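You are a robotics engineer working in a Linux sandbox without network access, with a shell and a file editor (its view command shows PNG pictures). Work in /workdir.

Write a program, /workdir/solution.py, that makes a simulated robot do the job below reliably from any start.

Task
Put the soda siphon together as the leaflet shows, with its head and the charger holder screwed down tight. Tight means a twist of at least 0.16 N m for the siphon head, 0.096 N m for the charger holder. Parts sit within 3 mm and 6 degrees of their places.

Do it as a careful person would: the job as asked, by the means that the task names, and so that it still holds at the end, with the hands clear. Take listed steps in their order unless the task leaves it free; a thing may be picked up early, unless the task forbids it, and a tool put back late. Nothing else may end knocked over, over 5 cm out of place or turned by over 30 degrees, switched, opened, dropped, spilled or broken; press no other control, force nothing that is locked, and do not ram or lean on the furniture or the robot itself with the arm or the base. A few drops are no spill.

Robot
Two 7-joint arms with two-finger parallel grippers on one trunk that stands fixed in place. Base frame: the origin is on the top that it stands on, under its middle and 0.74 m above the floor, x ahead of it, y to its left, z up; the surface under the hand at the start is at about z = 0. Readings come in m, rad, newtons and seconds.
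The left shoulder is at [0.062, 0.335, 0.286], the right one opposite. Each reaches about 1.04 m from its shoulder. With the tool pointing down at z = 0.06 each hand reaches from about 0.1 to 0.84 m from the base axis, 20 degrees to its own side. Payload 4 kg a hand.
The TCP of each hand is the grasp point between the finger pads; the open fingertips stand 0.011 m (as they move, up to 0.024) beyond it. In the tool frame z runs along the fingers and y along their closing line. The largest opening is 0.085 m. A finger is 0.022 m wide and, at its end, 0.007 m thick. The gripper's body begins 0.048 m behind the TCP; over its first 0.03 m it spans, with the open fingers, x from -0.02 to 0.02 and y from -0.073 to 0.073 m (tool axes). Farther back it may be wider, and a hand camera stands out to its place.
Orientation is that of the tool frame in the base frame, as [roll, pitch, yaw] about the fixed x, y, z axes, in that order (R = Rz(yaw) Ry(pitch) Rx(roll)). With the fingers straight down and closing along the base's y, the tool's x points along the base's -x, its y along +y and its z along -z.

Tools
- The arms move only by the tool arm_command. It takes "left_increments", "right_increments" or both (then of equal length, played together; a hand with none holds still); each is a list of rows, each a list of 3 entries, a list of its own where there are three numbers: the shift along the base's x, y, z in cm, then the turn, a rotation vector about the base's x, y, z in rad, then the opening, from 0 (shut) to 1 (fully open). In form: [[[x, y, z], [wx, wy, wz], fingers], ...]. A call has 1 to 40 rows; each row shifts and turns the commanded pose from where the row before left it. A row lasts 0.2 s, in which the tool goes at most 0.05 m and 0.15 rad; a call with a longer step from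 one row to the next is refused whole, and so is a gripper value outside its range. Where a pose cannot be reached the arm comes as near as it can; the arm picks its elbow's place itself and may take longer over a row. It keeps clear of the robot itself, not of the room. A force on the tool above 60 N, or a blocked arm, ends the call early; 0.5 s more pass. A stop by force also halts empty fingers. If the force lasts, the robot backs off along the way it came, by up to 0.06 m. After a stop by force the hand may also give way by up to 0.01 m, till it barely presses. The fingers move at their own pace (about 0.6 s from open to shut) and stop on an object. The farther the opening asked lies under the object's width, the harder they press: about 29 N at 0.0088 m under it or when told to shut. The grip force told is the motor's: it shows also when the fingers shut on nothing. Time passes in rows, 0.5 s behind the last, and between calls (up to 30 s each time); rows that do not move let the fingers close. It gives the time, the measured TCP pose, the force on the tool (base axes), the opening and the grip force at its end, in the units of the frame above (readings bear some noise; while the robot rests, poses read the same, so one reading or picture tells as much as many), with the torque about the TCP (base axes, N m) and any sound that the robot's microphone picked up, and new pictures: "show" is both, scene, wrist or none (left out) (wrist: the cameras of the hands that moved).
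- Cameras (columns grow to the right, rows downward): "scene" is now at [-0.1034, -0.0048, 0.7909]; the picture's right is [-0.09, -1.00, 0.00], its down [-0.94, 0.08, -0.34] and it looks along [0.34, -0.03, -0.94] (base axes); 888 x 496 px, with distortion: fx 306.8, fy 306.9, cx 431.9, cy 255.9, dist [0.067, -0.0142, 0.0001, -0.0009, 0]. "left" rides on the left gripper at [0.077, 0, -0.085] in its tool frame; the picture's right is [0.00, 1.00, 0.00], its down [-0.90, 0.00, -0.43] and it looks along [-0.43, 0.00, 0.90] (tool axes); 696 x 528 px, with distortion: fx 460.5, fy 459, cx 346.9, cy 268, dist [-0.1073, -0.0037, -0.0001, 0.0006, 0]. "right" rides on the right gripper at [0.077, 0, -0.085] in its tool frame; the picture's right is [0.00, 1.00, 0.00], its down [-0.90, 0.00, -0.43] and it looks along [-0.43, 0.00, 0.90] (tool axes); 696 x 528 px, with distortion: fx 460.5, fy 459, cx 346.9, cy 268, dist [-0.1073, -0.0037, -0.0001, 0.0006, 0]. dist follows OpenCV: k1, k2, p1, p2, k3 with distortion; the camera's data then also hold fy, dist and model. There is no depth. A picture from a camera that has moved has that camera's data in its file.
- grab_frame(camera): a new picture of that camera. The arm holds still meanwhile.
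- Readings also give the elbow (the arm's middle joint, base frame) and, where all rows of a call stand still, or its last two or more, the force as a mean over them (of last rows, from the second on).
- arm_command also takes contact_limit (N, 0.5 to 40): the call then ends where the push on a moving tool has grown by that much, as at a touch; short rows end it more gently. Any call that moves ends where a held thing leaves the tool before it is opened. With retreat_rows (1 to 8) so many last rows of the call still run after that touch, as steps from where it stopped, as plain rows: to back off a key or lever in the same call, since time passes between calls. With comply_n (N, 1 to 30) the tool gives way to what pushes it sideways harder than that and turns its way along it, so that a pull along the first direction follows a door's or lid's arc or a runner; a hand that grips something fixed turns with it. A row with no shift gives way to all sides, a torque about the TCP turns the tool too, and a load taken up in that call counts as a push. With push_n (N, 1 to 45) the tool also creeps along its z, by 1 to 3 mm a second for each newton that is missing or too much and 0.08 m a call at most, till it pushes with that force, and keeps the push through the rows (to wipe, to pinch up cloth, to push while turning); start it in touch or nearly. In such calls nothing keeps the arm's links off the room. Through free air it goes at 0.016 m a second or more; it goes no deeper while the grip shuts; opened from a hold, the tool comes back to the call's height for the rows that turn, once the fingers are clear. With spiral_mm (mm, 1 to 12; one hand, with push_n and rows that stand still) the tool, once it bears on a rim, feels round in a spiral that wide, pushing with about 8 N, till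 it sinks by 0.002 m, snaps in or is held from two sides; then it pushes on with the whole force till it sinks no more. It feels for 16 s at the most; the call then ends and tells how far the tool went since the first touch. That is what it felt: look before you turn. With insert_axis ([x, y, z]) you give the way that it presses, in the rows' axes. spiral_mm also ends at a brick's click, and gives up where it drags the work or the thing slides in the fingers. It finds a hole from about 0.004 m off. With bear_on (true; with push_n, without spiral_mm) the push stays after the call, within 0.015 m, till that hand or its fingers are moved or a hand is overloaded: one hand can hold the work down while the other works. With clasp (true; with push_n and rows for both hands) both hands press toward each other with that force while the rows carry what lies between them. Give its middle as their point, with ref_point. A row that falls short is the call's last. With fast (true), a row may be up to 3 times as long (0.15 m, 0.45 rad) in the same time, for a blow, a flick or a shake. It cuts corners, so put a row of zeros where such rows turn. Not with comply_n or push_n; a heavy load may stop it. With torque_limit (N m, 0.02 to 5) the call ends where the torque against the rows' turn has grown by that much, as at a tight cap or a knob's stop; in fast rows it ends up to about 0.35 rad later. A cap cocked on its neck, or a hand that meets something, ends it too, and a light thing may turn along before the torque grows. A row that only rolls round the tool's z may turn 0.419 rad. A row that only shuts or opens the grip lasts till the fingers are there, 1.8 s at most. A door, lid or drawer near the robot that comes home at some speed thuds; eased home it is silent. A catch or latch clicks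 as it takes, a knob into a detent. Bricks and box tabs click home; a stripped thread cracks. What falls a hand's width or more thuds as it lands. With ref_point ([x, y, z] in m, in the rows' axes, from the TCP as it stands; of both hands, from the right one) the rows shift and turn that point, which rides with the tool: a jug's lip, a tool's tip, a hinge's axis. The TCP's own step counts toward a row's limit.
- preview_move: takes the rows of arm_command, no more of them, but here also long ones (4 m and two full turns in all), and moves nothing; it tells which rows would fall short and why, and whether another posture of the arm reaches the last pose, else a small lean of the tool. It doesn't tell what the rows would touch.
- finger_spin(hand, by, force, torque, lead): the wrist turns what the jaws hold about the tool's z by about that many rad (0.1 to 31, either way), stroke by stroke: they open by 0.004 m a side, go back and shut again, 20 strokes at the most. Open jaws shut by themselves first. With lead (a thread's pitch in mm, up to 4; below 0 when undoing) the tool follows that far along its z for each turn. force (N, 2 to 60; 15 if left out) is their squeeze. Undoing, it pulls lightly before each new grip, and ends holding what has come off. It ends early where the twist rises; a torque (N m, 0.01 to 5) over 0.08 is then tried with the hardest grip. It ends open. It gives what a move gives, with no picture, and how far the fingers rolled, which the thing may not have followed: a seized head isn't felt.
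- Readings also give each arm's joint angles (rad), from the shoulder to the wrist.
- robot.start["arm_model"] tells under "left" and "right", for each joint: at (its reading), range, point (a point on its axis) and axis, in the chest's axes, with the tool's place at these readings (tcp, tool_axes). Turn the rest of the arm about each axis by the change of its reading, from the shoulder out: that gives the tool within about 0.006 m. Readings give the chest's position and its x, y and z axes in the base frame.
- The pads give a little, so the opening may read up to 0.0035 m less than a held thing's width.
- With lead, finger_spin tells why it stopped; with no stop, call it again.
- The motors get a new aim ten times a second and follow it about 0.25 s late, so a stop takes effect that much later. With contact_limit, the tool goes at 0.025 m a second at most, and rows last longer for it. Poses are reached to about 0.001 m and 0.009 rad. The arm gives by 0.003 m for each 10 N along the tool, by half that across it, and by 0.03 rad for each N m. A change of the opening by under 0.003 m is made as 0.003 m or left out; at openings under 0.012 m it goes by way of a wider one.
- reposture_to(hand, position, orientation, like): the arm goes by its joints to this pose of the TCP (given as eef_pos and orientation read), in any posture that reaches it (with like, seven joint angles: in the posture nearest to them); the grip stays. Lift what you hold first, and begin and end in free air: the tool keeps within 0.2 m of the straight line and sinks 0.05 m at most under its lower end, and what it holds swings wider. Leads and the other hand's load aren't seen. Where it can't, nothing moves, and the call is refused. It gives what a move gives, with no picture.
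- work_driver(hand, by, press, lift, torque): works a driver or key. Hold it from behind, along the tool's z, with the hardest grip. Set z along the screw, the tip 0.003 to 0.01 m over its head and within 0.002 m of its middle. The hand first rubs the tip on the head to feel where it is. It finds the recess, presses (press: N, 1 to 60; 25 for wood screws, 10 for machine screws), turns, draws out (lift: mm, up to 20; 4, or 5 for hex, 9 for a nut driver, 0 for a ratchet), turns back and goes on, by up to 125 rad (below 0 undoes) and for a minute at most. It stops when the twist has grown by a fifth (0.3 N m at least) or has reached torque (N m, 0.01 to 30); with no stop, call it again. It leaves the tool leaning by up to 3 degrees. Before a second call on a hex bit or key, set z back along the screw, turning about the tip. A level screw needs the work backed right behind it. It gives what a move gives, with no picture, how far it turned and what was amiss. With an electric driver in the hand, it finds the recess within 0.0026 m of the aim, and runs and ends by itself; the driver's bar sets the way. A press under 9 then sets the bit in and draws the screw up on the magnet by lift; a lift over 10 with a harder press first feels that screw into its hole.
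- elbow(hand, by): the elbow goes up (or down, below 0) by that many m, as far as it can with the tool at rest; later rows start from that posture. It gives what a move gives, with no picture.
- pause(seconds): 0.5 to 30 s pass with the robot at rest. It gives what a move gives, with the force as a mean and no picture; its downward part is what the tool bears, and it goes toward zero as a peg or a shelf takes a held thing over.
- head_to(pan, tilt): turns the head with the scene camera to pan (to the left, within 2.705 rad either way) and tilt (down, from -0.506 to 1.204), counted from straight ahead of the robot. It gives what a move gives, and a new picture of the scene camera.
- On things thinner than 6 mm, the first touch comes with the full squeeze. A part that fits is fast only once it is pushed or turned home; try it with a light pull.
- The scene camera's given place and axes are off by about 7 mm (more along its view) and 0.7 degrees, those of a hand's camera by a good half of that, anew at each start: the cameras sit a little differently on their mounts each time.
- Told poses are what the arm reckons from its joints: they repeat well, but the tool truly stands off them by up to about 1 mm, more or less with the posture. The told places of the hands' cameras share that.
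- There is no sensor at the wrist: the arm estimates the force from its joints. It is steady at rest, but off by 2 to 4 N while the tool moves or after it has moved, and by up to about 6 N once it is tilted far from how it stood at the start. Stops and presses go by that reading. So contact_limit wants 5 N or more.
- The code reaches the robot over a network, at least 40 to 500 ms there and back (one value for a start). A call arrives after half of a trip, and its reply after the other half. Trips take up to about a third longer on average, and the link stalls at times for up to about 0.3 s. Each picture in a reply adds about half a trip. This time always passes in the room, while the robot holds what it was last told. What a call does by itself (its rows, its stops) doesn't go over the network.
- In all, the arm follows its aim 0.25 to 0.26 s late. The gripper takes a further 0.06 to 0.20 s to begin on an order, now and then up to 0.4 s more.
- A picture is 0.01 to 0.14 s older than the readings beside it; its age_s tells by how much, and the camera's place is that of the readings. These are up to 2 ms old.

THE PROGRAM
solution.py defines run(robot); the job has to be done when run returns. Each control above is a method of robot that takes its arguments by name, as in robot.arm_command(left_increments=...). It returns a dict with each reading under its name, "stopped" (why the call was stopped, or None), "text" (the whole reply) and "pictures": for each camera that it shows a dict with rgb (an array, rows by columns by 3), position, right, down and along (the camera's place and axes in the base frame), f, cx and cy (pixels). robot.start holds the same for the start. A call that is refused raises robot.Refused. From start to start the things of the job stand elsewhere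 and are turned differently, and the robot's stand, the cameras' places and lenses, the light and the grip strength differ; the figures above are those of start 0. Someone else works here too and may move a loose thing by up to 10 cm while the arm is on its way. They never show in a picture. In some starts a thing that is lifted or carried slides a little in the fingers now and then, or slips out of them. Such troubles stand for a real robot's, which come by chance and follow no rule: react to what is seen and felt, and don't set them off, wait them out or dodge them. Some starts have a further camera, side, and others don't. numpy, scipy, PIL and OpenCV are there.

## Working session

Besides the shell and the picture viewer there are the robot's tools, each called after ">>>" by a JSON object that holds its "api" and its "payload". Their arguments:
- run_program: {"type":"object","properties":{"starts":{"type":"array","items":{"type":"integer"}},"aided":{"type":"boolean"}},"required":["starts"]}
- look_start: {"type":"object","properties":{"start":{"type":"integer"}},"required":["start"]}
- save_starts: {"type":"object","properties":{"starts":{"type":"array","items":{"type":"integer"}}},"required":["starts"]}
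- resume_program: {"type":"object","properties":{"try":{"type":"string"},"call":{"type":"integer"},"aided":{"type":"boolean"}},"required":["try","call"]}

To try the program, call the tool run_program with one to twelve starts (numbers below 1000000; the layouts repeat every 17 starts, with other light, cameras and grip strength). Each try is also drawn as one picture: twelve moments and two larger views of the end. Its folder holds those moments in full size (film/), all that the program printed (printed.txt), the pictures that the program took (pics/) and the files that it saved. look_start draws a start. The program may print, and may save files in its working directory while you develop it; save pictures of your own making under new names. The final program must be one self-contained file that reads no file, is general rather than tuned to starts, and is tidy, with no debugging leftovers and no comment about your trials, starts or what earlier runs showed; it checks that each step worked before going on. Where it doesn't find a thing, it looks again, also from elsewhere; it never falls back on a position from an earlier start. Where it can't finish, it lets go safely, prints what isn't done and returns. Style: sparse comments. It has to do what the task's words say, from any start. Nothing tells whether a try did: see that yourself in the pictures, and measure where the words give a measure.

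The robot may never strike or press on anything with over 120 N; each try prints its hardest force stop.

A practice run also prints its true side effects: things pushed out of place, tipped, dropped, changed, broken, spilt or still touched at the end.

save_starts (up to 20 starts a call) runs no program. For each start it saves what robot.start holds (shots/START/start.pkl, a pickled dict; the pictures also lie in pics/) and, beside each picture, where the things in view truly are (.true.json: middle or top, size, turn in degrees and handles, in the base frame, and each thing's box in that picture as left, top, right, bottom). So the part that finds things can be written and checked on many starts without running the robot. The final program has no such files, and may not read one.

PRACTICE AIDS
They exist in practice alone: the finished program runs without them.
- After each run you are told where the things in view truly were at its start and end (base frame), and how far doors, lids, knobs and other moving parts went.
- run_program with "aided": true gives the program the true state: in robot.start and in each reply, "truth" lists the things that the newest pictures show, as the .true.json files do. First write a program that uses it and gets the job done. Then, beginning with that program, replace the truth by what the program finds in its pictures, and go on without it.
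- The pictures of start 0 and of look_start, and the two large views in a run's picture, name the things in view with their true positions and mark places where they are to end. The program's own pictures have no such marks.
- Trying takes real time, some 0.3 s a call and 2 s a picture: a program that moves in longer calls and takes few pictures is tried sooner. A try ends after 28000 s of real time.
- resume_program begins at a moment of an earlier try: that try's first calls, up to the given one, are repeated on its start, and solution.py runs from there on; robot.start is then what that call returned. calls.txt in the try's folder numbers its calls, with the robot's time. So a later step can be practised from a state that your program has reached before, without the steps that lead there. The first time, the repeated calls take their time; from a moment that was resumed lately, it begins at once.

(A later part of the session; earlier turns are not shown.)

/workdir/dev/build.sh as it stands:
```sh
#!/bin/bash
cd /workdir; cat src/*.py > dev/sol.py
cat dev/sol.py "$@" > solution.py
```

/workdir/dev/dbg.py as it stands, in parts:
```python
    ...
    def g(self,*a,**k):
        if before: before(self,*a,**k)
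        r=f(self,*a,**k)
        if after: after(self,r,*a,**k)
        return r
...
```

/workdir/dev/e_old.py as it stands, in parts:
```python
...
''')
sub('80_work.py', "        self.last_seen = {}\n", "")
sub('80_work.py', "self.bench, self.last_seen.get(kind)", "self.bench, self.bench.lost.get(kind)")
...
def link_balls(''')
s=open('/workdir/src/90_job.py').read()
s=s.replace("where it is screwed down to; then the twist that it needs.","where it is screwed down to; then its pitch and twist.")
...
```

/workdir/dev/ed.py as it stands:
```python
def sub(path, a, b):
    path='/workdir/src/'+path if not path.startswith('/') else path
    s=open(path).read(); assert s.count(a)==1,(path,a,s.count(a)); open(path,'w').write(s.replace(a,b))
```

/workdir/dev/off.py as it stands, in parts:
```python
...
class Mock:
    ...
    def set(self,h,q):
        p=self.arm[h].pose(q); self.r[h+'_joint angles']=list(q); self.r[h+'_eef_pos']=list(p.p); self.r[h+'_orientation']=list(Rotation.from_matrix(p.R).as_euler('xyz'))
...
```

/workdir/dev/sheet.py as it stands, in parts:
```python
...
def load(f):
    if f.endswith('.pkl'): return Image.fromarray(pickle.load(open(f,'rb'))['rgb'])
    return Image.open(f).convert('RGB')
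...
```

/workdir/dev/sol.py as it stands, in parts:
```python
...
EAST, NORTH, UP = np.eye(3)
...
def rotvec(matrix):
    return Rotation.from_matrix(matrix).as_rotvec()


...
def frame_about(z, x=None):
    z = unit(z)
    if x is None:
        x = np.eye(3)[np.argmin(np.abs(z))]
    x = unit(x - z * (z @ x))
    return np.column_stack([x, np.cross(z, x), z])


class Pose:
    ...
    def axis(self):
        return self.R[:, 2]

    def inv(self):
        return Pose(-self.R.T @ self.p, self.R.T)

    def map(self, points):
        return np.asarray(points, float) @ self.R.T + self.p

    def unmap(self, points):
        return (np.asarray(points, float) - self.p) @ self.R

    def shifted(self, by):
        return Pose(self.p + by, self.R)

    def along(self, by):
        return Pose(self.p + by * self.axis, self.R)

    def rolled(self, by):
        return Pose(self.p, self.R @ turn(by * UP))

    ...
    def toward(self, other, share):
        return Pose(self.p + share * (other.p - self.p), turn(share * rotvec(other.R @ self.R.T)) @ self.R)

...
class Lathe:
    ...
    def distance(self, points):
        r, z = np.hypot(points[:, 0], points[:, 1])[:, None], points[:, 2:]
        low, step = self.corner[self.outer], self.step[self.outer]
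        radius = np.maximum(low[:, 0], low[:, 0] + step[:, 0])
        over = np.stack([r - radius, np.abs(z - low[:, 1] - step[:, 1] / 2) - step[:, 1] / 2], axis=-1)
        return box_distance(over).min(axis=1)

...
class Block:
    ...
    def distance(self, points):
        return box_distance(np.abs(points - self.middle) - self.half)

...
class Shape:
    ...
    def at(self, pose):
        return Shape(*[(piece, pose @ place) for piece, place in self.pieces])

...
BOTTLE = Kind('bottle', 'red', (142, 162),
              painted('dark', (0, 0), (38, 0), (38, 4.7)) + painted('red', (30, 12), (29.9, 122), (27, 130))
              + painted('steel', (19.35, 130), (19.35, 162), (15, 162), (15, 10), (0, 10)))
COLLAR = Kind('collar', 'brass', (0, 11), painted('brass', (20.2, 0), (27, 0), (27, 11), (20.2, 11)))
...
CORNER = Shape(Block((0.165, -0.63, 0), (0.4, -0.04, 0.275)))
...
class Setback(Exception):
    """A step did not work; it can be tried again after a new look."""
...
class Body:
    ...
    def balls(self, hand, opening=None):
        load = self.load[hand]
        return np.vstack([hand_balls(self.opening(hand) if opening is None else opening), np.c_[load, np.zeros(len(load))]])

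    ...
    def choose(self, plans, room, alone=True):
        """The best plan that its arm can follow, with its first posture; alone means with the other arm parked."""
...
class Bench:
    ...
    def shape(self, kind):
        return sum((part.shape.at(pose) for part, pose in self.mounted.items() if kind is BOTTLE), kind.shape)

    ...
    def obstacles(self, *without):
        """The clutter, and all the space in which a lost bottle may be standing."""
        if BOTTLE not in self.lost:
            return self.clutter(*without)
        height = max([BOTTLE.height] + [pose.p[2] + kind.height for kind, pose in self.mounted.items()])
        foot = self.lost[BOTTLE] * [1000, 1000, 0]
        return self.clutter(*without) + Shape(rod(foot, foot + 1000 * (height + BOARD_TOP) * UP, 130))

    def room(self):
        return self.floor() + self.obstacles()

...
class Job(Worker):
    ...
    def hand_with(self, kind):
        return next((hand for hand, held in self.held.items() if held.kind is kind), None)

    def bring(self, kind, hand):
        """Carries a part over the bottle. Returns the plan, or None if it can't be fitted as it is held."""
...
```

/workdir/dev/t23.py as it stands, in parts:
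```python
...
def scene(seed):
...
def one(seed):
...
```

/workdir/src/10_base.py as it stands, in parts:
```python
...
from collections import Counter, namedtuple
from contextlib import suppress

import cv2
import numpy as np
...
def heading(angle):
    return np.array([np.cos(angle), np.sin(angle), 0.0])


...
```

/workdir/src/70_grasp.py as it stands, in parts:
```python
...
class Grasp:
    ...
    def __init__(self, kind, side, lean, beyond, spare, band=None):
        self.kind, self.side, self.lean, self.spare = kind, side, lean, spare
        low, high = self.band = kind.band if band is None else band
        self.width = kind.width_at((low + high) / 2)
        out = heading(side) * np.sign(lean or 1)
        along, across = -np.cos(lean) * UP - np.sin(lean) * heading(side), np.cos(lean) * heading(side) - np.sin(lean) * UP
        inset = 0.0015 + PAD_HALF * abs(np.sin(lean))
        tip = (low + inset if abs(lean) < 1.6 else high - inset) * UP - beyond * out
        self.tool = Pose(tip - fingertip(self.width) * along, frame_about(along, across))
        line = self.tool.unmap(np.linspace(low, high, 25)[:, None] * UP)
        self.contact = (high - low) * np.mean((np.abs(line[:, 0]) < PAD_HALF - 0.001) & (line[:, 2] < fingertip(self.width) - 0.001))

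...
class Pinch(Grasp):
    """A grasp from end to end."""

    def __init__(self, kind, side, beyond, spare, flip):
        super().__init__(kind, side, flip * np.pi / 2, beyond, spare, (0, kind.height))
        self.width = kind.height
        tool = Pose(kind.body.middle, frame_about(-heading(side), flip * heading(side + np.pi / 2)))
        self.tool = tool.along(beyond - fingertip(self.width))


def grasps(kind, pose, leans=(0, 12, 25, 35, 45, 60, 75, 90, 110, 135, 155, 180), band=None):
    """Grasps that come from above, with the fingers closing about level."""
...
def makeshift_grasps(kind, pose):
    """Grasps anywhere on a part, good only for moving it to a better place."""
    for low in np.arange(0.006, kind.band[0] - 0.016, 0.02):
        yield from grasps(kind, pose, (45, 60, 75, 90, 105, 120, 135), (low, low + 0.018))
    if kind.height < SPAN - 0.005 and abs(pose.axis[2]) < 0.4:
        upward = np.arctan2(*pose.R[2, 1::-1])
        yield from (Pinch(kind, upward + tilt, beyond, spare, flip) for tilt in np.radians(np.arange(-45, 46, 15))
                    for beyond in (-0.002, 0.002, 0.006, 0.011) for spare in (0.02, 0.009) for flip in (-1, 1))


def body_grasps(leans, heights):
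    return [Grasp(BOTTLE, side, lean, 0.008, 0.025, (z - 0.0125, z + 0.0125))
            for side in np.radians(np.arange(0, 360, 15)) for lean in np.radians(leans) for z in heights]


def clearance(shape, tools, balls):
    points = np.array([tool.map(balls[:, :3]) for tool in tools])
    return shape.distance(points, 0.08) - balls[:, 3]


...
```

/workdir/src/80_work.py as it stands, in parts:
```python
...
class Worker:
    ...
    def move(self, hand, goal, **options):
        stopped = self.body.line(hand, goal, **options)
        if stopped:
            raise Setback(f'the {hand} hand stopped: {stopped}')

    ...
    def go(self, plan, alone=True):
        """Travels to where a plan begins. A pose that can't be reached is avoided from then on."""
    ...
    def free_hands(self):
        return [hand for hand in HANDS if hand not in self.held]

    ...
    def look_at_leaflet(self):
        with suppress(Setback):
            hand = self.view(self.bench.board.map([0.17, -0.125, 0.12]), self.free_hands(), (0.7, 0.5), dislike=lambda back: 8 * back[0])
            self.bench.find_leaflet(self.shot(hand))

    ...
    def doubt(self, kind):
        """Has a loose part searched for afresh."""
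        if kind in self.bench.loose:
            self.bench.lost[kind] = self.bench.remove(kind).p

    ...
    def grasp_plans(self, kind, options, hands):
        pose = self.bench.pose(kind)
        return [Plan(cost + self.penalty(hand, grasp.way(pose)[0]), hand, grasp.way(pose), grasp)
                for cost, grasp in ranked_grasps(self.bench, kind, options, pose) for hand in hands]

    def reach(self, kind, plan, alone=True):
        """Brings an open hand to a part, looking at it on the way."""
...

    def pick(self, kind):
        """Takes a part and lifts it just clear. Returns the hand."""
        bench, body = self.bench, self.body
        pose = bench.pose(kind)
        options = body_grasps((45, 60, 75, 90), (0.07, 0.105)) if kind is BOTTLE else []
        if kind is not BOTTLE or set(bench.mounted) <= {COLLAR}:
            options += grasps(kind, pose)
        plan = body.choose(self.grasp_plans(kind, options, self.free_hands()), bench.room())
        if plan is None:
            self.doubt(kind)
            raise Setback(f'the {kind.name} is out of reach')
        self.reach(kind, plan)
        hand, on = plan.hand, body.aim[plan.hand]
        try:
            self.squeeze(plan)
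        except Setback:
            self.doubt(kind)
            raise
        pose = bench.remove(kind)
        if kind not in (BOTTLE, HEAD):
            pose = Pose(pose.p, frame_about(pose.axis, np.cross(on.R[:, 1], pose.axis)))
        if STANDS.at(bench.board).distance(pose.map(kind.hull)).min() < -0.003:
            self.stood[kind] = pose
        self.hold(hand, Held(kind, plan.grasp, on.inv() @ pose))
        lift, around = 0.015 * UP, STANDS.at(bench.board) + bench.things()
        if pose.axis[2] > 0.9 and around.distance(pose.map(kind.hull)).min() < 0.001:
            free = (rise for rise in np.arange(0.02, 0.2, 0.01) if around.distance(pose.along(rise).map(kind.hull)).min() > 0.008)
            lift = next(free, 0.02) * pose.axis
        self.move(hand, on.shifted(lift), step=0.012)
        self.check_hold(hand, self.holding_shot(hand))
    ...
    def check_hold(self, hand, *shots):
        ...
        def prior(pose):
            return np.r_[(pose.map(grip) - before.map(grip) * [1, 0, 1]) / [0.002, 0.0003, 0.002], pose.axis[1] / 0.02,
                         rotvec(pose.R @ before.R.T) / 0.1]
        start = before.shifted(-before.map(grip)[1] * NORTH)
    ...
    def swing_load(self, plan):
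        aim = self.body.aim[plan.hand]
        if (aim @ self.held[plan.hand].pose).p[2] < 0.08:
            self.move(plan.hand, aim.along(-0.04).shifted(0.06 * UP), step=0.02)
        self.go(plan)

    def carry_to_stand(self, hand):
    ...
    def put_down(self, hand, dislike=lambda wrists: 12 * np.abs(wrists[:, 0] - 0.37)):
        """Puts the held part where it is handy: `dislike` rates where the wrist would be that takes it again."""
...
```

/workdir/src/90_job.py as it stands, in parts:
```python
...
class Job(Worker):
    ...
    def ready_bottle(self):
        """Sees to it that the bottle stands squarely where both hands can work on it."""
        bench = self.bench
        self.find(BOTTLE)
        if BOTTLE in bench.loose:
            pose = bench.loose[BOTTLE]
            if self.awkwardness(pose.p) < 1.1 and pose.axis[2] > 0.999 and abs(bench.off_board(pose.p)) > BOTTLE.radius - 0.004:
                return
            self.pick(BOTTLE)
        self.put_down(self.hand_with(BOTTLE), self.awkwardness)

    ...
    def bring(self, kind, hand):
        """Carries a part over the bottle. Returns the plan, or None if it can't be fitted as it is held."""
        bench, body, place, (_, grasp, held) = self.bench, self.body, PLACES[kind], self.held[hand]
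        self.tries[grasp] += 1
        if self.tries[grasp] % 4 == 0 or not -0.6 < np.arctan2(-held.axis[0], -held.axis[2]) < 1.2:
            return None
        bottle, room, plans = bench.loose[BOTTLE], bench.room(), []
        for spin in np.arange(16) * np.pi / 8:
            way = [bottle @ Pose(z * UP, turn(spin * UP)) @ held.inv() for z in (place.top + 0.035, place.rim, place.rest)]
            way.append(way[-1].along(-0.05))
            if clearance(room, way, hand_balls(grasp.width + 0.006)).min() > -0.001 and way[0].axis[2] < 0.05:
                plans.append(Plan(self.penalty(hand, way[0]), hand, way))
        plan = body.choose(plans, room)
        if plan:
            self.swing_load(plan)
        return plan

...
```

```bash
cd /workdir; cat dev/ed.py; cat dev/dbg.py; cat dev/x2.py; cat dev/x5.py; cat dev/t23.py
```

```text
def sub(path, a, b):
    path='/workdir/src/'+path if not path.startswith('/') else path
    s=open(path).read(); assert s.count(a)==1,(path,a,s.count(a)); open(path,'w').write(s.replace(a,b))

import pickle,time,sys
np.set_printoptions(precision=3,suppress=True,linewidth=170)
_N=[0]; _fit=fit; _LOG=[]
def _overlay(shot,shapes,middle,half,size=360,others=Shape()):
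    c=shot.project(middle); z=size/(2*half); M=np.array([[z,0,size/2-z*c[0]],[0,z,size/2-z*c[1]]])
    im=cv2.warpAffine((255*(np.clip(shot.rgb,0,255)/255)**0.8).astype(np.uint8),M,(size,size),flags=cv2.INTER_CUBIC)
    for sh,col in zip(shapes,[(255,0,255),(0,255,255),(255,255,0)]*5):
        uv=shot.outline(sh,middle,others,pixels=max(1.5,7/z))[1]
        for u in uv@M[:,:2].T+M[:,2]: cv2.circle(im,(int(round(u[0]*16)),int(round(u[1]*16))),12,col,-1,cv2.LINE_AA,4)
    return im
def _save(tag,shot,shapes,middle,r):
    _N[0]+=1; im=_overlay(shot,shapes,middle,r/shot.pixel_size(middle)); cv2.putText(im,f'{_N[0]} {tag}',(4,14),0,0.45,(255,255,0),1,cv2.LINE_AA)
    cv2.imwrite(f'ov_{_N[0]:03d}.jpg',im[...,::-1])
def _wrap(cls,name,after=None,before=None):
    f=getattr(cls,name)
    def g(self,*a,**k):
        if before: before(self,*a,**k)
        r=f(self,*a,**k)
        if after: after(self,r,*a,**k)
        return r
    setattr(cls,name,g)
def _shot(self,r,camera): self._last=r; self.bench and setattr(self.bench,'_last',r)
_wrap(Worker,'shot',_shot)
def _track(self,r,kind,shot,*a):
    p=self.loose[kind]; _save(f'track {kind.name} {r and round(r*1000,1)}',shot,[self.shape(kind).at(p)],p.map(kind.body.middle),kind.body.bound*1.4)
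_wrap(Bench,'track',_track)
def _hold0(self,hand,*shots): self._before=self.held[hand].pose; _BEST[0]=0
def _hold(self,r,hand,shot,*more):
    k,g,h=self.held[hand]; p=shot.tool@h; self._moved=np.linalg.norm(h.p-self._before.p)*1000
    if not getattr(self,'_meas',0):
        print('   held',k.name,f'sup {_BEST[0]:.2f} moved {self._moved:.1f} lean',np.degrees(np.arctan2(-h.axis[0],-h.axis[2])).round(1),'w',self.body.opening(hand),self.body.reading[hand+'_finger_force'])
        _save(f'held {k.name}',shot,[k.shape.at(p)],p.map(k.body.middle*0.3),max(0.04,k.body.bound*1.2))
    self._hsup=_BEST[0]
_wrap(Worker,'check_hold',_hold,_hold0)
def _reach(self,kind,plan,*a,**k): g=plan.grasp; print('  reach',kind.name,plan.hand,'lean',np.degrees(g.lean).round(),'spare',g.spare,'cost',round(plan.cost,1),'t',self.body.reading['clock'])
_wrap(Worker,'reach',None,_reach)
_SUP=[0]; _BEST=[0]
def _locate(self,r,shots,*a): self._shots=shots; self._sup=_SUP[0]
def fit(*a,**k):
    r=_fit(*a,**k); _SUP[0]=r.support; _BEST[0]=max(_BEST[0],r.support); return r
_wrap(Bench,'locate',_locate)
def _pres(self,r,kind,*a): print(f'    presence {kind.name} {r:.2f}')
_wrap(Bench,'presence',_pres)
def _m0(self,*a): self._meas=1
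def _m1(self,r,kind,hands):
    self._meas=0; B=self.bench; part,mouth=r; b=B.loose[BOTTLE]
    d=b.R.T@(part.p-mouth)*1000
    print(f'    meas {kind.name} n{len(hands)} off {d[0]:.2f} {d[1]:.2f} z {b.unmap(part.p)[2]*1000:.1f} tilt {np.degrees(angle_between(part.axis,b.axis)):.2f} sup {B._sup:.2f} {self._hsup:.2f} moved {self._moved:.1f} bz {b.p[2]*1000:.1f} mouth {(b.unmap(mouth)*1000).round(1)} F',self.body.force(hands[0]),'t',self.body.reading['clock'])
    for s in B._shots: _save(f'meas {kind.name}',s,[kind.shape.at(part),B.shape(BOTTLE).at(b)],mouth+0.005*UP,0.05)
_wrap(Job,'measure',_m1,_m0)
def _insp(self,r,kind,shots,*a,**k):
    if k.get('cover'): return
    p=self.loose[BOTTLE].inv()@r.pose; print(f'    inspect {kind.name}',((p.map(kind.height*UP)-kind.height*UP)*1000).round(1),f'tilt {np.degrees(angle_between(p.axis,UP)):.1f} spin {np.degrees(np.arctan2(p.R[1,0],p.R[0,0])):.0f} sup {r.support:.2f}')
    for s in shots: _save(f'insp {kind.name}',s,[kind.shape.at(r.pose),self.things(kind)],r.pose.map(kind.height*UP*0.8),0.06)
_wrap(Bench,'inspect',_insp)
def _watch(self,r,hand,point,*a):
    if len(r)>1:
        e=(self.body.pose(r[1])@MOUNT).p-point; o=(self.body.pose(hand)@MOUNT).p-point
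        print('   watch',r[1],'slant',np.degrees(angle_between(e,UP)).round(),'across',np.degrees(angle_between(e*[1,1,0],o*[1,1,0])).round(),'t',self.body.reading['clock'])
    else: print('   watch NONE')
_wrap(Job,'watch',_watch)
def _line(self,r,hand,goal,*a,**k):
    if VERB[0]:
        p=self.pose(hand); print('      line',hand[0],'err',((p.p-goal.p)*1000).round(2),(rotvec(p.R@goal.R.T)*1000).round(1),r,'F',self.force(hand),'M',self.reading[hand+'_moment'],'w',self.opening(hand),self.reading[hand+'_finger_force'],'t',self.reading['clock'])
VERB=[0]
def _spin(self,r,kind,hand,turns,**k): print('   spin',turns,r,self.body.reading.get('fingers rolled'),self.body.reading.get('strokes'),'tcp',self.body.pose(hand).p,self.body.reading.get('sound'),'t',self.body.reading['clock'])
_wrap(Job,'spin',_spin)
_wrap(Body,'line',_line)
_CALLS=[0]
def _count(self,*a,**k): _CALLS[0]+=1
_wrap(Body,'call',_count); _wrap(Worker,'picture',_count)
def dump(job,tag):
    pickle.dump(({q.name:(p.p,p.R) for q,p in job.bench.loose.items()},{q.name:(p.p,p.R) for q,p in job.bench.mounted.items()},(job.bench.board.p,job.bench.board.R),{h:(m.p,m.R) for h,m in job.mount.items()},job.gains,{h:(job.body.aim[h].p,job.body.aim[h].R) for h in HANDS},job.body.asked,job.body.robot.start['arm_model'] and {k:v for k,v in job.body.robot.start.items() if k not in('pictures','truth')}),open(f'state_{tag}.pkl','wb')); print('DUMP',tag,job.body.reading['clock'],'calls',_CALLS[0])
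def restore(robot,run,tag):
    import glob
    K={k.name:k for k in KINDS}; l,m,b,mo,g,aim,asked,st=pickle.load(open(glob.glob(f'/workdir/runs/{run}*/state_{tag}.pkl')[0],'rb'))
    now={k:v for k,v in robot.start.items() if k!='arm_model'}; robot.start=st; job=Job(robot); job.body.reading.update(now); job.bench=Bench(Pose(*b),job.body.frame)
    job.bench.loose={K[k]:Pose(*v) for k,v in l.items()}; job.bench.mounted={K[k]:Pose(*v) for k,v in m.items()}
    job.mount={h:Pose(*v) for h,v in mo.items()}; job.gains=g; job.body.aim={h:Pose(*v) for h,v in aim.items()}; job.body.asked=asked
    job.seated=set(job.bench.mounted); job.done=set(job.seated); job.bench.lead={k:0.05 for k in KINDS}
    return job

import traceback
_JOB=[None]
_fp=Job.fit_part
def _fit_part(self,kind):
    _JOB[0]=self
    try: _fp(self,kind)
    except Exception as e:
        print('SETBACK',type(e).__name__,str(e)[:200],'t',self.body.reading['clock'],'calls',_CALLS[0],[f.name for f in traceback.extract_tb(e.__traceback__)][2:]); raise
    dump(self,kind.name)
Job.fit_part=_fit_part
def _spot(self,r,kinds,shots,*a,**k): print('   spot',[(q.name,(self.loose[q].map(q.body.middle)).round(3).tolist(),round(float(self.loose[q].axis[2]),2)) if q in self.loose else q.name+'?' for q in kinds])
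_wrap(Bench,'spot',_spot)
def _snd(self,r,name,**k):
    if r.get('sound') or r.get('stopped') and name!='finger_spin': print('      !',name,r.get('stopped'),'sound',r.get('sound'),'t',r['clock'])
_wrap(Body,'call',_snd)
_run=run
def run(robot):
    _run(robot)
    print(' '*1500)

def run(robot):
    job=restore(robot,'023_start104','seal'); b=job.body; bench=job.bench
    for k in (COLLAR,SLEEVE,TUBE,SEAL): job.bench.mounted[k]=upright(PLACES[k].rest,job.bench.mounted[k])
    def run_down(kind,h):
        o=OTHER[h]
        def br(tag): print(tag,'Mz',b.reading[h+'_moment'][2],'F',b.force(h),'oMz',b.reading[o+'_moment'][2],'w',b.opening(h),b.reading[h+'_finger_force'],'yaw',round(b.reading[h+'_orientation'][2],3),'lag',round(1000*rotvec(b.aim[h].R@b.pose(h).R.T)[2],1),'q7',b.joints(h)[6],b.reading.get('sound'),tr())
        def tr():
            r=robot.grab_frame(camera=h); _CALLS[0]+=1
            return [(t['name'][7:],t['centre'],t['yaw']) for t in r.get('truth',[]) if t['name'] in('siphon head','siphon bottle')]
        def spin(**k):
            r=b.call('finger_spin',hand=h,**k); b.aim[h]=b.pose(h); b.asked[h]=b.opening(h); print(k,r['stopped'],r.get('fingers rolled'),r.get('strokes')); br('  after')
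            return r
        br('start')
        for i in range(5):
            r=spin(by=6.283,force=25,torque=0.2,lead=3)
            if r['stopped']: break
        b.grip(h,0.075)
        for i in range(4):
            g=b.aim[h]; g=g.turned(turn(0.01*g.axis),g.p); b.line(h,g,rest=3); br(f'free {i}')
        bench.locate([job.shot(h)])
        job.height_on_thread(kind,h)
        head=bench.pose(HEAD)
        ons=[head@Grasp(HEAD,side,0,0,0.022,(0.024,0.045)).tool for side in (0,np.pi)]
        rolls=[rotvec(on.R@b.aim[h].R.T)@b.aim[h].axis for on in ons]
        print(rolls,b.arm[h].limit[6],b.joints(h)[6], b.arm[h].axis[6])
        on=ons[int(np.argmin(np.abs(rolls)))]
        b.line(h,Pose(on.p*[1,1,0]+b.aim[h].p*UP,on.R)); br('rolled')
        print(b.line(h,on,step=0.004,contact_limit=8)); br('down')
        b.grip(h,0.04); b.line(h,b.aim[h],rest=4); br('shut')
        for i in range(24):
            g=b.aim[h]; g=g.turned(turn(0.01*g.axis),g.p); b.line(h,g,rest=2); br(f'roll {i}')
            if abs(b.reading[h+'_moment'][2])>0.75: break
        b.grip(h,0.075); br('open')
        for tq in (0.3,0.4,0.5):
            b.grip(h,0.04); b.line(h,b.aim[h],rest=2); br('shut')
            g=b.aim[h]; g=g.turned(turn(0.4*g.axis),g.p); shift=rotvec(g.R@b.aim[h].R.T)
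            r=b.call('arm_command',**{h+'_increments':[[[0,0,0],list(shift/20),0.04/SPAN]]*20},torque_limit=tq); b.aim[h]=b.pose(h); print(r['stopped']); br(f'limit {tq}')
            b.grip(h,0.075); br('open')
        print(' '*1500)
        raise SystemExit
    job.run_down=run_down
    try: job.persist(job.fit_part,HEAD)
    except SystemExit: pass
from off import *
from multiprocessing import Pool
import itertools
RUNS=[r.split('/')[-1] for r in sorted(glob.glob('/workdir/runs/02[78]*')) if os.path.exists(r+'/state_holder.pkl')]
ORDER=list(PLACES)
def scene(seed):
    rng=np.random.default_rng(seed); run=RUNS[rng.integers(len(RUNS))]
    k=[SLEEVE,TUBE,TUBE,HEAD,CHARGER,HOLDER,HOLDER,COLLAR,SEAL][seed%9]
    i=ORDER.index(k); job=load(run,ORDER[max(i-1,0)].name); B=job.bench
    if i==0: B.mounted.clear()
    B.leaflet=LEAFLET.at(ORIGIN.shifted([0.179,rng.choice([-0.39,-0.37,-0.355,-0.28]),0]))
    src=B.loose.pop(k).p if k in B.loose else B.board.map([-0.1,0.2,0]); b=B.loose[BOTTLE].p; room=B.clutter()
    while True:
        at=(src+rng.uniform(0.2,1.1)*(b-src)+rng.normal(size=3)*0.04)*[1,1,0]
        R=turn(rng.uniform(0,6.28)*UP)@(np.eye(3) if k.ring else k.lying[rng.integers(len(k.lying))])
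        def put(at):
            p=Pose([0,0,0],R); p=p.shifted(at-p.map(k.body.middle)*[1,1,0]); return p.shifted((-(p.map(k.hull)[:,2]-B.level(p.map(k.hull)))).max()*UP)
        if room.distance(put(at).map(k.hull)).min()>0.0005: break
    d=heading(rng.uniform(0,6.28)) if k.ring else unit(np.cross(R[:,2],UP))*rng.choice([-1,1])
    far=rng.exponential(0.25 if k in(HOLDER,CHARGER) else 0.06); hit=False
    for step in np.arange(0,far,0.002):
        if room.distance(put(at+0.002*d).map(k.hull)).min()<0.0005: hit=True; break
        if at[0]<-0.05 or at[1]<B.board.p[1]-0.55: break
        at=at+0.002*d
    p=put(at); B.loose[k]=B.settled(k,p) if B.on_edge(k,p) else p
    return job,k,hit,run
def one(seed):
    job,k,hit,run=scene(seed); B=job.bench; p=B.loose[k]; t=time.time()
    for stage,opts in enumerate((grasps(k,p),makeshift_grasps(k,p))):
        plans=job.grasp_plans(k,list(opts),HANDS); plan=job.body.choose(plans,B.room())
        if plan: break
    else: stage=2
    m=p.map(k.body.middle); pts=p.map(k.hull)
    near={'bottle':B.shape(BOTTLE).at(B.loose[BOTTLE]),'leaf':B.leaflet.at(B.board),'wall':WALLS.at(B.board),'frame':B.frame,'stand':STANDS.at(B.board),'part':B.things(k,BOTTLE)}
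    return seed,k.name,stage,hit,len(plans),type(plan.grasp).__name__ if plan else '',B.board.unmap(m).round(3),[(n,round(s.distance(pts).min()*1000)) for n,s in near.items() if s.distance(pts).min()<0.04],round(time.time()-t,1)
if __name__=='__main__':
    with Pool(2) as P: R=P.map(one,range(int(sys.argv[1])),chunksize=4)
    for r in R:
        if r[2]==2: print(*r)
    print(Counter((r[1],r[2]) for r in R)); print(Counter(r[2] for r in R),Counter(r[5] for r in R if r[2]==1),max(r[-1] for r in R))
    pickle.dump(R,open('mc.pkl','wb'))
```

```bash
cd /workdir; cat > /tmp/e.py <<'EOF'
from ed import sub
sub('70_grasp.py','''        self.kind, self.side, self.lean, self.spare = kind, side, lean, spare
''','''        self.kind, self.side, self.lean, self.spare, self.proper = kind, side, lean, spare, band is None
''')
sub('70_grasp.py','''        self.width = kind.height
        tool''','''        self.width, self.contact = kind.height, 0.004 + beyond
        tool''')
sub('70_grasp.py','for beyond in (-0.002, 0.002, 0.006, 0.011)','for beyond in (0.002, 0.004, 0.006, 0.011)')
sub('80_work.py','''    def pick(self, kind):
        """Takes a part and lifts it just clear. Returns the hand."""
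        bench, body = self.bench, self.body
        pose = bench.pose(kind)
        options = body_grasps((45, 60, 75, 90), (0.07, 0.105)) if kind is BOTTLE else []
        if kind is not BOTTLE or set(bench.mounted) <= {COLLAR}:
            options += grasps(kind, pose)
        plan = body.choose(self.grasp_plans(kind, options, self.free_hands()), bench.room())
        if plan is None:
            self.doubt(kind)
            raise Setback(f'the {kind.name} is out of reach')
        self.reach(kind, plan)
        hand, on = plan.hand, body.aim[plan.hand]
''','''    def plan_pick(self, kind):
        """The best plan to take a part: by a proper grasp or, failing that, by one that can at least shift it."""
        bench, pose = self.bench, self.bench.pose(kind)

        def best(options):
            return self.body.choose(self.grasp_plans(kind, options, self.free_hands()), bench.room())
        options = body_grasps((45, 60, 75, 90), (0.07, 0.105)) if kind is BOTTLE else []
        if kind is not BOTTLE or set(bench.mounted) <= {COLLAR}:
            options += grasps(kind, pose)
        plan = best(options)
        if plan is None and bench.leaflet is CORNER and CORNER.at(bench.board).distance(pose.map(kind.hull)).min() < 0.14:
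            self.look_at_leaflet()
            plan = best(options)
        if plan is None and kind is not BOTTLE and kind in bench.loose:
            plan = best(makeshift_grasps(kind, pose))
        return plan

    def make_room(self, kind):
        """Moves the nearest neighbour that can be taken away from a part."""
        bench = self.bench
        hull = bench.pose(kind).map(kind.hull)
        gaps = {other: bench.shape(other).at(pose).distance(hull).min() for other, pose in bench.loose.items() if other is not kind}
        for other in sorted(gaps, key=gaps.get):
            if kind in bench.loose and gaps[other] < 0.06 and (plan := self.plan_pick(other)):
                return self.put_down(self.take(other, plan))

    def pick(self, kind):
        plan = self.plan_pick(kind)
        if plan is None:
            self.make_room(kind)
            self.doubt(kind)
            raise Setback(f'the {kind.name} is out of reach')
        return self.take(kind, plan)

    def take(self, kind, plan):
        """Grips a part and lifts it just clear. Returns the hand."""
        bench, body = self.bench, self.body
        self.reach(kind, plan)
        hand, on = plan.hand, body.aim[plan.hand]
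''')
sub('80_work.py','''            pose = Pose(pose.p, frame_about(pose.axis, np.cross(on.R[:, 1], pose.axis)))
''','''            pose = (on @ plan.grasp.tool.inv()).rolled(plan.grasp.side)
''')
sub('80_work.py','''/ [0.002, 0.0003, 0.002], pose.axis[1] / 0.02,
                         rotvec(pose.R @ before.R.T) / 0.1]''','''/ [0.002, 0.0003, 0.002],
                         (pose.axis[1] - round(before.axis[1])) / 0.02, rotvec(pose.R @ before.R.T) / 0.1]''')
sub('80_work.py','''        aim = self.body.aim[plan.hand]
        if (aim @ self.held[plan.hand].pose).p[2] < 0.08:
            self.move(plan.hand, aim.along(-0.04).shifted(0.06 * UP), step=0.02)
        self.go(plan)
''','''        aim, obstacles, balls = self.body.aim[plan.hand], self.bench.obstacles(), self.body.balls(plan.hand)

        def leeway(end):
            return min(clearance(obstacles, [aim.toward(end, share) for share in (0.3, 0.6, 1)], balls).min(), 0.005)
        if (aim @ self.held[plan.hand].pose).p[2] < 0.08:
            self.move(plan.hand, max(aim.along(-0.04).shifted(0.06 * UP), aim.shifted(0.09 * UP), key=leeway), step=0.02)
        self.go(plan)
''')
sub('90_job.py','''        if self.tries[grasp] % 4 == 0 or not -0.6''','''        if self.tries[grasp] % 4 == 0 or not grasp.proper or not -0.6''')
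sub('90_job.py','''        bench = self.bench
        self.ready_bottle()
        if kind in bench.mounted''','''        bench = self.bench
        for hand in [hand for hand, held in self.held.items() if held.kind not in (kind, BOTTLE)]:
            self.put_down(hand)
        self.ready_bottle()
        if kind in bench.mounted''')
EOF
PYTHONPATH=dev python3 /tmp/e.py; dev/build.sh dev/dbg.py dev/x2.py; python3 -c "import solution"; python3 dev/unused.py; cat dev/off.py; cd dev; time python3 t23.py 360
```

```text
unused ['run']
outline {'eye'}
attrs []
undefined set()
long [(391, 136), (400, 136), (1087, 139), (1320, 144), (1468, 137), (1522, 143), (1689, 144), (1929, 136), (1948, 136)]
import os; os.environ['OMP_NUM_THREADS']=os.environ['OPENBLAS_NUM_THREADS']='1'
import pickle,glob,time,json,sys
from sol import *
np.set_printoptions(precision=3,suppress=True,linewidth=170)
K={k.name:k for k in KINDS}
class Mock:
    class Refused(Exception): pass
    def __init__(self,start):
        self.start=start; self.r={k:v for k,v in self.start.items() if k not in('pictures','arm_model')}; self.r['stopped']=None
        self.arm={h:Arm(self.start,h) for h in HANDS}; self.n=0
    def set(self,h,q):
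        p=self.arm[h].pose(q); self.r[h+'_joint angles']=list(q); self.r[h+'_eef_pos']=list(p.p); self.r[h+'_orientation']=list(Rotation.from_matrix(p.R).as_euler('xyz'))
    def reposture_to(self,hand,position,orientation,like):
        self.r['clock']+=1+np.abs(np.array(like)-self.r[hand+'_joint angles']).max()*1.5; self.n+=1
        self.set(hand,np.array(like)); return dict(self.r)
    def arm_command(self,**k):
        for h in HANDS:
            for sh,w,g in k.get(h+'_increments',()):
                q=np.array(self.r[h+'_joint angles']); p=self.arm[h].pose(q)
                self.set(h,self.arm[h].settle(q[None],Pose(p.p+np.array(sh)/100,turn(w)@p.R))[0][0]); self.r[h+'_opening']=g*SPAN
        return dict(self.r)
def load(run,tag,blind=True):
    l,m,b,mo,g,aim,asked,st=pickle.load(open(glob.glob(f'/workdir/runs/{run}*/state_{tag}.pkl')[0],'rb'))
    job=Job(Mock(st)); job.bench=Bench(Pose(*b),job.body.frame)
    job.bench.loose={K[k]:Pose(*v) for k,v in l.items()}; job.bench.mounted={K[k]:Pose(*v) for k,v in m.items()}
    job.bench.lead={k:0.05 for k in KINDS}; job.mount={h:Pose(*v) for h,v in mo.items()}; job.gains=g; job.seated=set(job.bench.mounted); job.done=set(job.seated)
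    for h in HANDS: job.body.robot.set(h,job.body.parked(h))
    job.body.reading.update(job.body.robot.r); job.body.aim={h:job.body.pose(h) for h in HANDS}
    if blind:
        job.look_at=lambda *a:None; job.shot=lambda *a:None; job.check_hold=lambda *a:True; job.gripping=lambda h:True
        job.squeeze=lambda plan:job.body.grip(plan.hand,plan.grasp.width)
    return job
def pic(path):
    d=json.load(open(path[:-4]+'.json')); d['rgb']=cv2.imread(path)[...,::-1].copy(); return d
9 sleeve 2 True 0  [-0.186  0.086  0.016] [('part', 2)] 1.2
22 charger 2 True 0  [ 0.168 -0.222  0.011] [('leaf', 1)] 0.8
49 charger 2 True 0  [ 0.167 -0.14   0.011] [('leaf', 1)] 0.8
139 charger 2 True 0  [0.337 0.069 0.009] [('wall', 2)] 0.8
151 collar 2 True 0  [-0.036  0.224  0.015] [('bottle', 17), ('stand', 1), ('part', 7)] 1.1
238 charger 2 True 0  [ 0.079 -0.108  0.018] [('bottle', 2)] 1.0
247 charger 2 True 0  [ 0.152 -0.247  0.017] [('leaf', 0)] 0.7
256 charger 2 True 0  [ 0.193 -0.128  0.009] [('leaf', 1)] 0.8
265 charger 2 True 0  [-0.071 -0.141  0.018] [('part', 1)] 0.8
272 tube 2 True 0  [-0.133  0.     0.016] [('bottle', 2), ('part', 22)] 3.1
328 charger 2 True 0  [ 0.154 -0.36   0.017] [('leaf', 0)] 0.8
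341 seal 2 True 0  [-0.128 -0.02   0.014] [('bottle', 16), ('part', 1)] 1.1
Counter({('holder', 0): 66, ('tube', 0): 64, ('collar', 0): 39, ('seal', 0): 39, ('sleeve', 0): 38, ('head', 0): 37, ('charger', 0): 26, ('tube', 1): 15, ('holder', 1): 14, ('charger', 2): 8, ('charger', 1): 6, ('head', 1): 3, ('sleeve', 2): 1, ('collar', 2): 1, ('sleeve', 1): 1, ('tube', 2): 1, ('seal', 2): 1})
Counter({0: 309, 1: 39, 2: 12}) Counter({'Grasp': 24, 'Pinch': 15}) 3.4
real	2m25.374s
user	4m38.615s
sys	0m3.429s
```

```bash
cd /workdir; cat > /tmp/e.py <<'EOF'
from ed import sub
sub('70_grasp.py','''    """A grasp from end to end."""

    def __init__(self, kind, side, beyond, spare, flip):''','''    """A grasp from end to end, with the middle of the pads `aside` of the axis."""

    def __init__(self, kind, side, beyond, aside, spare, flip):''')
sub('70_grasp.py','''kind.height, 0.004 + beyond
        tool = Pose(kind.body.middle, frame_about(-heading(side), flip * heading(side + np.pi / 2)))
''','''kind.height, 0.005 + beyond - abs(aside) / 2
        across = heading(side + np.pi / 2)
        tool = Pose(kind.body.middle + aside * across, frame_about(-heading(side), flip * across))
''')
sub('70_grasp.py','''        yield from (Pinch(kind, upward + tilt, beyond, spare, flip) for tilt in np.radians(np.arange(-45, 46, 15))
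                    for beyond in (0.002, 0.004, 0.006, 0.011) for spare in (0.02, 0.009) for flip in (-1, 1))
''','''        ways = product(upward + np.radians(np.arange(-45, 46, 15)), (0.002, 0.005, 0.011), (0, -0.006, 0.006), (0.02, 0.009), (-1, 1))
        yield from (Pinch(kind, *way) for way in ways)
''')
sub('10_base.py','''from contextlib import suppress
''','''from contextlib import suppress
from itertools import product
''')
EOF
PYTHONPATH=dev python3 /tmp/e.py; dev/build.sh dev/dbg.py dev/x2.py; cd dev; cat > t24.py <<'EOF'
from t23 import *
for seed in (9,22,49,139,151,238,247,256,265,272,328,341):
    print(*one(seed))
EOF
python3 t24.py
```

```text
9 sleeve 1 True 4 Pinch [-0.186  0.086  0.016] [('part', 2)] 1.3
22 charger 1 True 6 Pinch [ 0.168 -0.222  0.011] [('leaf', 1)] 0.9
49 charger 1 True 8 Pinch [ 0.167 -0.14   0.011] [('leaf', 1)] 1.0
139 charger 2 True 0  [0.337 0.069 0.009] [('wall', 2)] 0.9
151 collar 2 True 0  [-0.036  0.224  0.015] [('bottle', 17), ('stand', 1), ('part', 7)] 1.1
238 charger 1 True 2 Pinch [ 0.079 -0.108  0.018] [('bottle', 2)] 1.3
247 charger 2 True 0  [ 0.152 -0.247  0.017] [('leaf', 0)] 0.9
256 charger 2 True 0  [ 0.193 -0.128  0.009] [('leaf', 1)] 0.9
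265 charger 2 True 0  [-0.071 -0.141  0.018] [('part', 1)] 1.0
272 tube 2 True 0  [-0.133  0.     0.016] [('bottle', 2), ('part', 22)] 3.2
328 charger 2 True 0  [ 0.154 -0.36   0.017] [('leaf', 0)] 0.9
341 seal 2 True 0  [-0.128 -0.02   0.014] [('bottle', 16), ('part', 1)] 1.1
```

```bash
cd /workdir/dev; cat > t25.py <<'EOF'
from t23 import *
import traceback
def go(seed):
    job,k,hit,run=scene(seed); B=job.bench; log=[]
    job.doubt=lambda kind:None; job.holding_shot=lambda h:None
    for i in range(4):
        try:
            job.ready_bottle()
            h=job.hand_with(k) or job.pick(k); g=job.held[h].grasp
            log.append((type(g).__name__,g.proper,round(np.degrees(g.lean))))
            if job.bring(k,h): log.append('OK'); break
            job.put_down(h); log.append(('put',B.board.unmap(B.loose[k].map(k.body.middle)).round(2).tolist(),round(B.loose[k].axis[2],2)))
        except Setback as e: log.append(str(e))
        except Exception as e: log.append(traceback.format_exc())
    return seed,k.name,log
if __name__=='__main__':
    R=pickle.load(open('mc.pkl','rb')); seeds=[r[0] for r in R if r[2]>0]
    with Pool(2) as P:
        for r in P.imap(go,seeds): print(*r)
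EOF
time python3 t25.py
```

```text
1 tube [('Grasp', False, 90), ('put', [0.11, -0.09, 0.02], np.float64(0.03)), ('Grasp', False, 60), ('put', [0.11, -0.09, 0.02], np.float64(0.03)), ('Grasp', False, 60), ('put', [0.11, -0.09, 0.02], np.float64(0.03)), ('Grasp', False, 60), ('put', [0.11, -0.09, 0.02], np.float64(0.03))]
4 charger [('Pinch', False, -90), ('put', [0.11, 0.05, 0.02], np.float64(0.0)), ('Grasp', True, -90), ('put', [0.11, 0.05, 0.02], np.float64(0.0)), ('Grasp', True, -90), ('put', [0.11, 0.05, 0.02], np.float64(0.0)), ('Grasp', True, -90), ('put', [0.11, 0.05, 0.02], np.float64(0.0))]
5 holder [('Grasp', False, 135), ('put', [0.06, -0.33, 0.03], np.float64(-0.0)), ('Grasp', True, 60), 'OK']
9 sleeve [('Pinch', False, 90), ('put', [-0.11, -0.0, 0.03], np.float64(0.11)), ('Grasp', True, 45), 'OK']
14 holder [('Pinch', False, -90), ('put', [-0.03, -0.09, 0.03], np.float64(0.0)), ('Grasp', True, 45), 'OK']
19 tube [('Grasp', False, 60), ('put', [0.11, 0.09, 0.02], np.float64(0.03)), ('Grasp', True, 75), ('put', [0.11, 0.0, 0.02], np.float64(0.03)), ('Grasp', True, 75), ('put', [0.11, 0.0, 0.02], np.float64(0.03)), ('Grasp', True, 75), ('put', [0.11, 0.0, 0.02], np.float64(0.03))]
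22 charger [('Pinch', False, 90), ('put', [0.08, 0.09, 0.02], np.float64(0.0)), ('Grasp', True, 60), 'OK']
23 holder [('Pinch', False, 90), ('put', [0.11, 0.05, 0.03], np.float64(0.0)), ('Grasp', True, 60), 'OK']
40 charger [('Pinch', False, 90), ('put', [0.06, -0.19, 0.02], np.float64(0.0)), ('Grasp', True, 60), 'OK']
42 holder [('Grasp', False, 90), ('put', [-0.11, 0.14, 0.03], np.float64(0.0)), ('Grasp', True, 60), 'OK']
49 charger [('Pinch', False, 90), ('put', [0.06, -0.14, 0.02], np.float64(0.0)), ('Grasp', True, 45), 'OK']
56 tube [('Grasp', False, -90), ('put', [0.11, -0.0, 0.02], np.float64(0.03)), ('Grasp', True, -90), ('put', [0.11, -0.0, 0.02], np.float64(0.03)), ('Grasp', True, -90), ('put', [0.11, -0.0, 0.02], np.float64(0.03)), ('Grasp', True, -90), ('put', [0.11, -0.0, 0.02], np.float64(0.03))]
58 charger [('Pinch', False, 90), ('put', [0.06, -0.14, 0.02], np.float64(0.0)), ('Grasp', True, 60), 'OK']
69 holder [('Pinch', False, -90), ('put', [0.06, -0.14, 0.03], np.float64(0.0)), ('Grasp', True, 60), 'OK']
75 head [('Grasp', False, 105), ('put', [0.11, 0.05, 0.03], np.float64(0.0)), ('Grasp', True, 60), 'OK']
83 tube [('Grasp', False, 60), 'no place to put the tube down', ('Grasp', False, 60), 'no place to put the tube down', ('Grasp', False, 60), 'no place to put the tube down', ('Grasp', False, 60), 'no place to put the tube down']
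85 charger [('Pinch', False, 90), ('put', [0.08, -0.33, 0.02], np.float64(0.0)), ('Grasp', True, 60), 'OK']
96 holder [('Pinch', False, 90), ('put', [0.06, -0.09, 0.03], np.float64(0.0)), ('Grasp', True, 60), 'OK']
101 tube [('Grasp', False, 90), ('put', [0.11, 0.14, 0.02], np.float64(0.03)), ('Grasp', True, 90), ('put', [0.11, 0.14, 0.02], np.float64(0.03)), ('Grasp', True, 90), ('put', [0.11, 0.14, 0.02], np.float64(0.03)), ('Grasp', True, 90), ('put', [0.11, 0.14, 0.02], np.float64(0.03))]
105 holder [('Grasp', False, 60), ('put', [-0.11, -0.14, 0.03], np.float64(-0.0)), ('Grasp', True, 45), 'OK']
109 tube [('Grasp', False, -90), ('put', [0.11, -0.0, 0.02], np.float64(0.03)), ('Grasp', True, -90), ('put', [0.06, 0.09, 0.02], np.float64(0.03)), ('Grasp', True, -75), ('put', [0.06, 0.09, 0.02], np.float64(0.03)), ('Grasp', True, -75), ('put', [0.06, 0.09, 0.02], np.float64(0.03))]
129 head [('Grasp', False, -105), ('put', [-0.06, 0.09, 0.03], np.float64(0.0)), ('Grasp', True, 45), 'OK']
137 tube [('Grasp', False, 60), ('put', [0.11, 0.19, 0.02], np.float64(0.03)), ('Grasp', True, -75), ('put', [0.11, 0.19, 0.02], np.float64(0.03)), ('Grasp', True, -75), ('put', [0.11, 0.19, 0.02], np.float64(0.03)), ('Grasp', True, -75), ('put', [0.11, 0.19, 0.02], np.float64(0.03))]
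139 charger ['the charger is out of reach', 'the charger is out of reach', 'the charger is out of reach', 'the charger is out of reach']
146 tube [('Grasp', False, 60), ('put', [-0.11, 0.33, 0.02], np.float64(0.03)), ('Grasp', True, 90), ('put', [-0.11, 0.33, 0.02], np.float64(0.03)), ('Grasp', True, 75), ('put', [-0.11, 0.33, 0.02], np.float64(0.03)), ('Grasp', True, 75), ('put', [-0.11, 0.33, 0.02], np.float64(0.03))]
151 collar ['the collar is out of reach', 'the collar is out of reach', 'the collar is out of reach', 'the collar is out of reach']
156 head [('Grasp', False, -120), ('put', [0.09, -0.09, 0.03], np.float64(0.0)), ('Grasp', True, 60), 'OK']
166 charger [('Pinch', False, 90), ('put', [0.06, -0.14, 0.02], np.float64(0.0)), ('Grasp', True, 60), 'OK']
175 charger [('Pinch', False, 90), ('put', [0.11, 0.05, 0.02], np.float64(-0.0)), ('Grasp', True, -90), ('put', [0.11, 0.05, 0.02], np.float64(-0.0)), ('Grasp', True, -90), ('put', [0.11, 0.05, 0.02], np.float64(-0.0)), ('Grasp', True, -90), ('put', [0.11, 0.05, 0.02], np.float64(-0.0))]
177 holder [('Grasp', False, -105), ('put', [0.06, -0.33, 0.03], np.float64(0.0)), ('Grasp', True, 60), 'OK']
190 tube [('Grasp', False, 90), ('put', [0.11, 0.24, 0.02], np.float64(0.03)), ('Grasp', True, 75), ('put', [0.11, 0.14, 0.02], np.float64(0.03)), ('Grasp', True, 75), ('put', [0.11, 0.14, 0.02], np.float64(0.03)), ('Grasp', True, 75), ('put', [0.11, 0.14, 0.02], np.float64(0.03))]
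191 tube [('Grasp', False, 60), ('put', [0.08, 0.14, 0.02], np.float64(0.03)), ('Grasp', True, -75), ('put', [0.08, 0.14, 0.02], np.float64(0.03)), ('Grasp', True, -75), ('put', [0.08, 0.14, 0.02], np.float64(0.03)), ('Grasp', True, -75), ('put', [0.08, 0.14, 0.02], np.float64(0.03))]
225 sleeve [('Pinch', False, 90), ('put', [-0.11, 0.28, 0.03], np.float64(0.11)), ('Grasp', True, 75), ('put', [-0.11, 0.33, 0.03], np.float64(0.11)), ('Grasp', True, 45), 'OK']
231 holder [('Grasp', False, -135), ('put', [0.02, -0.14, 0.03], np.float64(0.0)), ('Grasp', True, 90), ('put', [0.02, -0.14, 0.03], np.float64(0.0)), ('Grasp', True, 90), ('put', [0.02, -0.14, 0.03], np.float64(0.0)), ('Grasp', True, 90), ('put', [0.02, -0.14, 0.03], np.float64(-0.0))]
236 tube [('Grasp', False, -90), 'no place to put the tube down', ('Grasp', False, -90), 'no place to put the tube down', ('Grasp', False, -90), 'no place to put the tube down', ('Grasp', False, -90), 'no place to put the tube down']
238 charger [('Pinch', False, 90), ('put', [0.11, 0.05, 0.02], np.float64(0.0)), ('Grasp', True, 60), 'OK']
245 tube [('Grasp', False, 60), ('put', [0.11, 0.14, 0.02], np.float64(0.03)), ('Grasp', True, 75), ('put', [0.11, 0.14, 0.02], np.float64(0.03)), ('Grasp', True, 75), ('put', [0.11, 0.14, 0.02], np.float64(0.03)), ('Grasp', True, 75), ('put', [0.11, 0.14, 0.02], np.float64(0.03))]
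247 charger ['the charger is out of reach', 'the charger is out of reach', 'the charger is out of reach', 'the charger is out of reach']
249 holder [('Pinch', False, 90), ('put', [0.06, -0.33, 0.03], np.float64(0.0)), ('Grasp', True, 60), 'OK']
256 charger ['the charger is out of reach', 'the charger is out of reach', 'the charger is out of reach', 'the charger is out of reach']
265 charger ['the charger is out of reach', ('Grasp', True, 45), 'OK']
267 holder [('Pinch', False, 90), ('put', [-0.09, -0.09, 0.03], np.float64(0.0)), ('Grasp', True, 60), 'OK']
272 tube ['the tube is out of reach', ('Grasp', True, 90), ('put', [-0.08, 0.09, 0.02], np.float64(0.03)), ('Grasp', True, 90), ('put', [-0.11, 0.14, 0.02], np.float64(0.03)), ('Grasp', True, -75), ('put', [-0.11, 0.14, 0.02], np.float64(0.03))]
275 holder [('Pinch', False, -90), ('put', [-0.11, 0.14, 0.03], np.float64(0.0)), ('Grasp', True, 60), 'OK']
276 holder [('Pinch', False, 90), ('put', [-0.09, 0.09, 0.03], np.float64(0.0)), ('Grasp', True, 60), 'OK']
290 tube [('Grasp', False, 60), ('put', [0.11, 0.09, 0.02], np.float64(0.03)), ('Grasp', True, 75), ('put', [0.08, 0.14, 0.02], np.float64(0.03)), ('Grasp', True, 75), ('put', [0.08, 0.14, 0.02], np.float64(0.03)), ('Grasp', True, 75), ('put', [0.08, 0.14, 0.02], np.float64(0.03))]
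298 tube [('Grasp', False, 60), ('put', [0.11, 0.19, 0.02], np.float64(0.03)), ('Grasp', False, 60), ('put', [0.11, 0.19, 0.02], np.float64(0.03)), ('Grasp', False, 60), ('put', [0.11, 0.19, 0.02], np.float64(0.03)), ('Grasp', False, 60), ('put', [0.11, 0.19, 0.02], np.float64(0.03))]
303 holder [('Pinch', False, 90), ('put', [-0.11, -0.09, 0.03], np.float64(0.0)), ('Grasp', True, 45), 'OK']
308 tube [('Grasp', False, 60), ('put', [0.02, 0.09, 0.02], np.float64(0.03)), ('Grasp', True, 75), ('put', [0.02, 0.09, 0.02], np.float64(0.03)), ('Grasp', True, 75), ('put', [0.02, 0.09, 0.02], np.float64(0.03)), ('Grasp', True, 75), ('put', [0.02, 0.09, 0.02], np.float64(0.03))]
328 charger ['the charger is out of reach', 'the charger is out of reach', 'the charger is out of reach', 'the charger is out of reach']
341 seal ['the seal is out of reach', ('Grasp', True, 12), 'OK']
real	1m43.718s
user	3m12.339s
sys	0m1.281s
```

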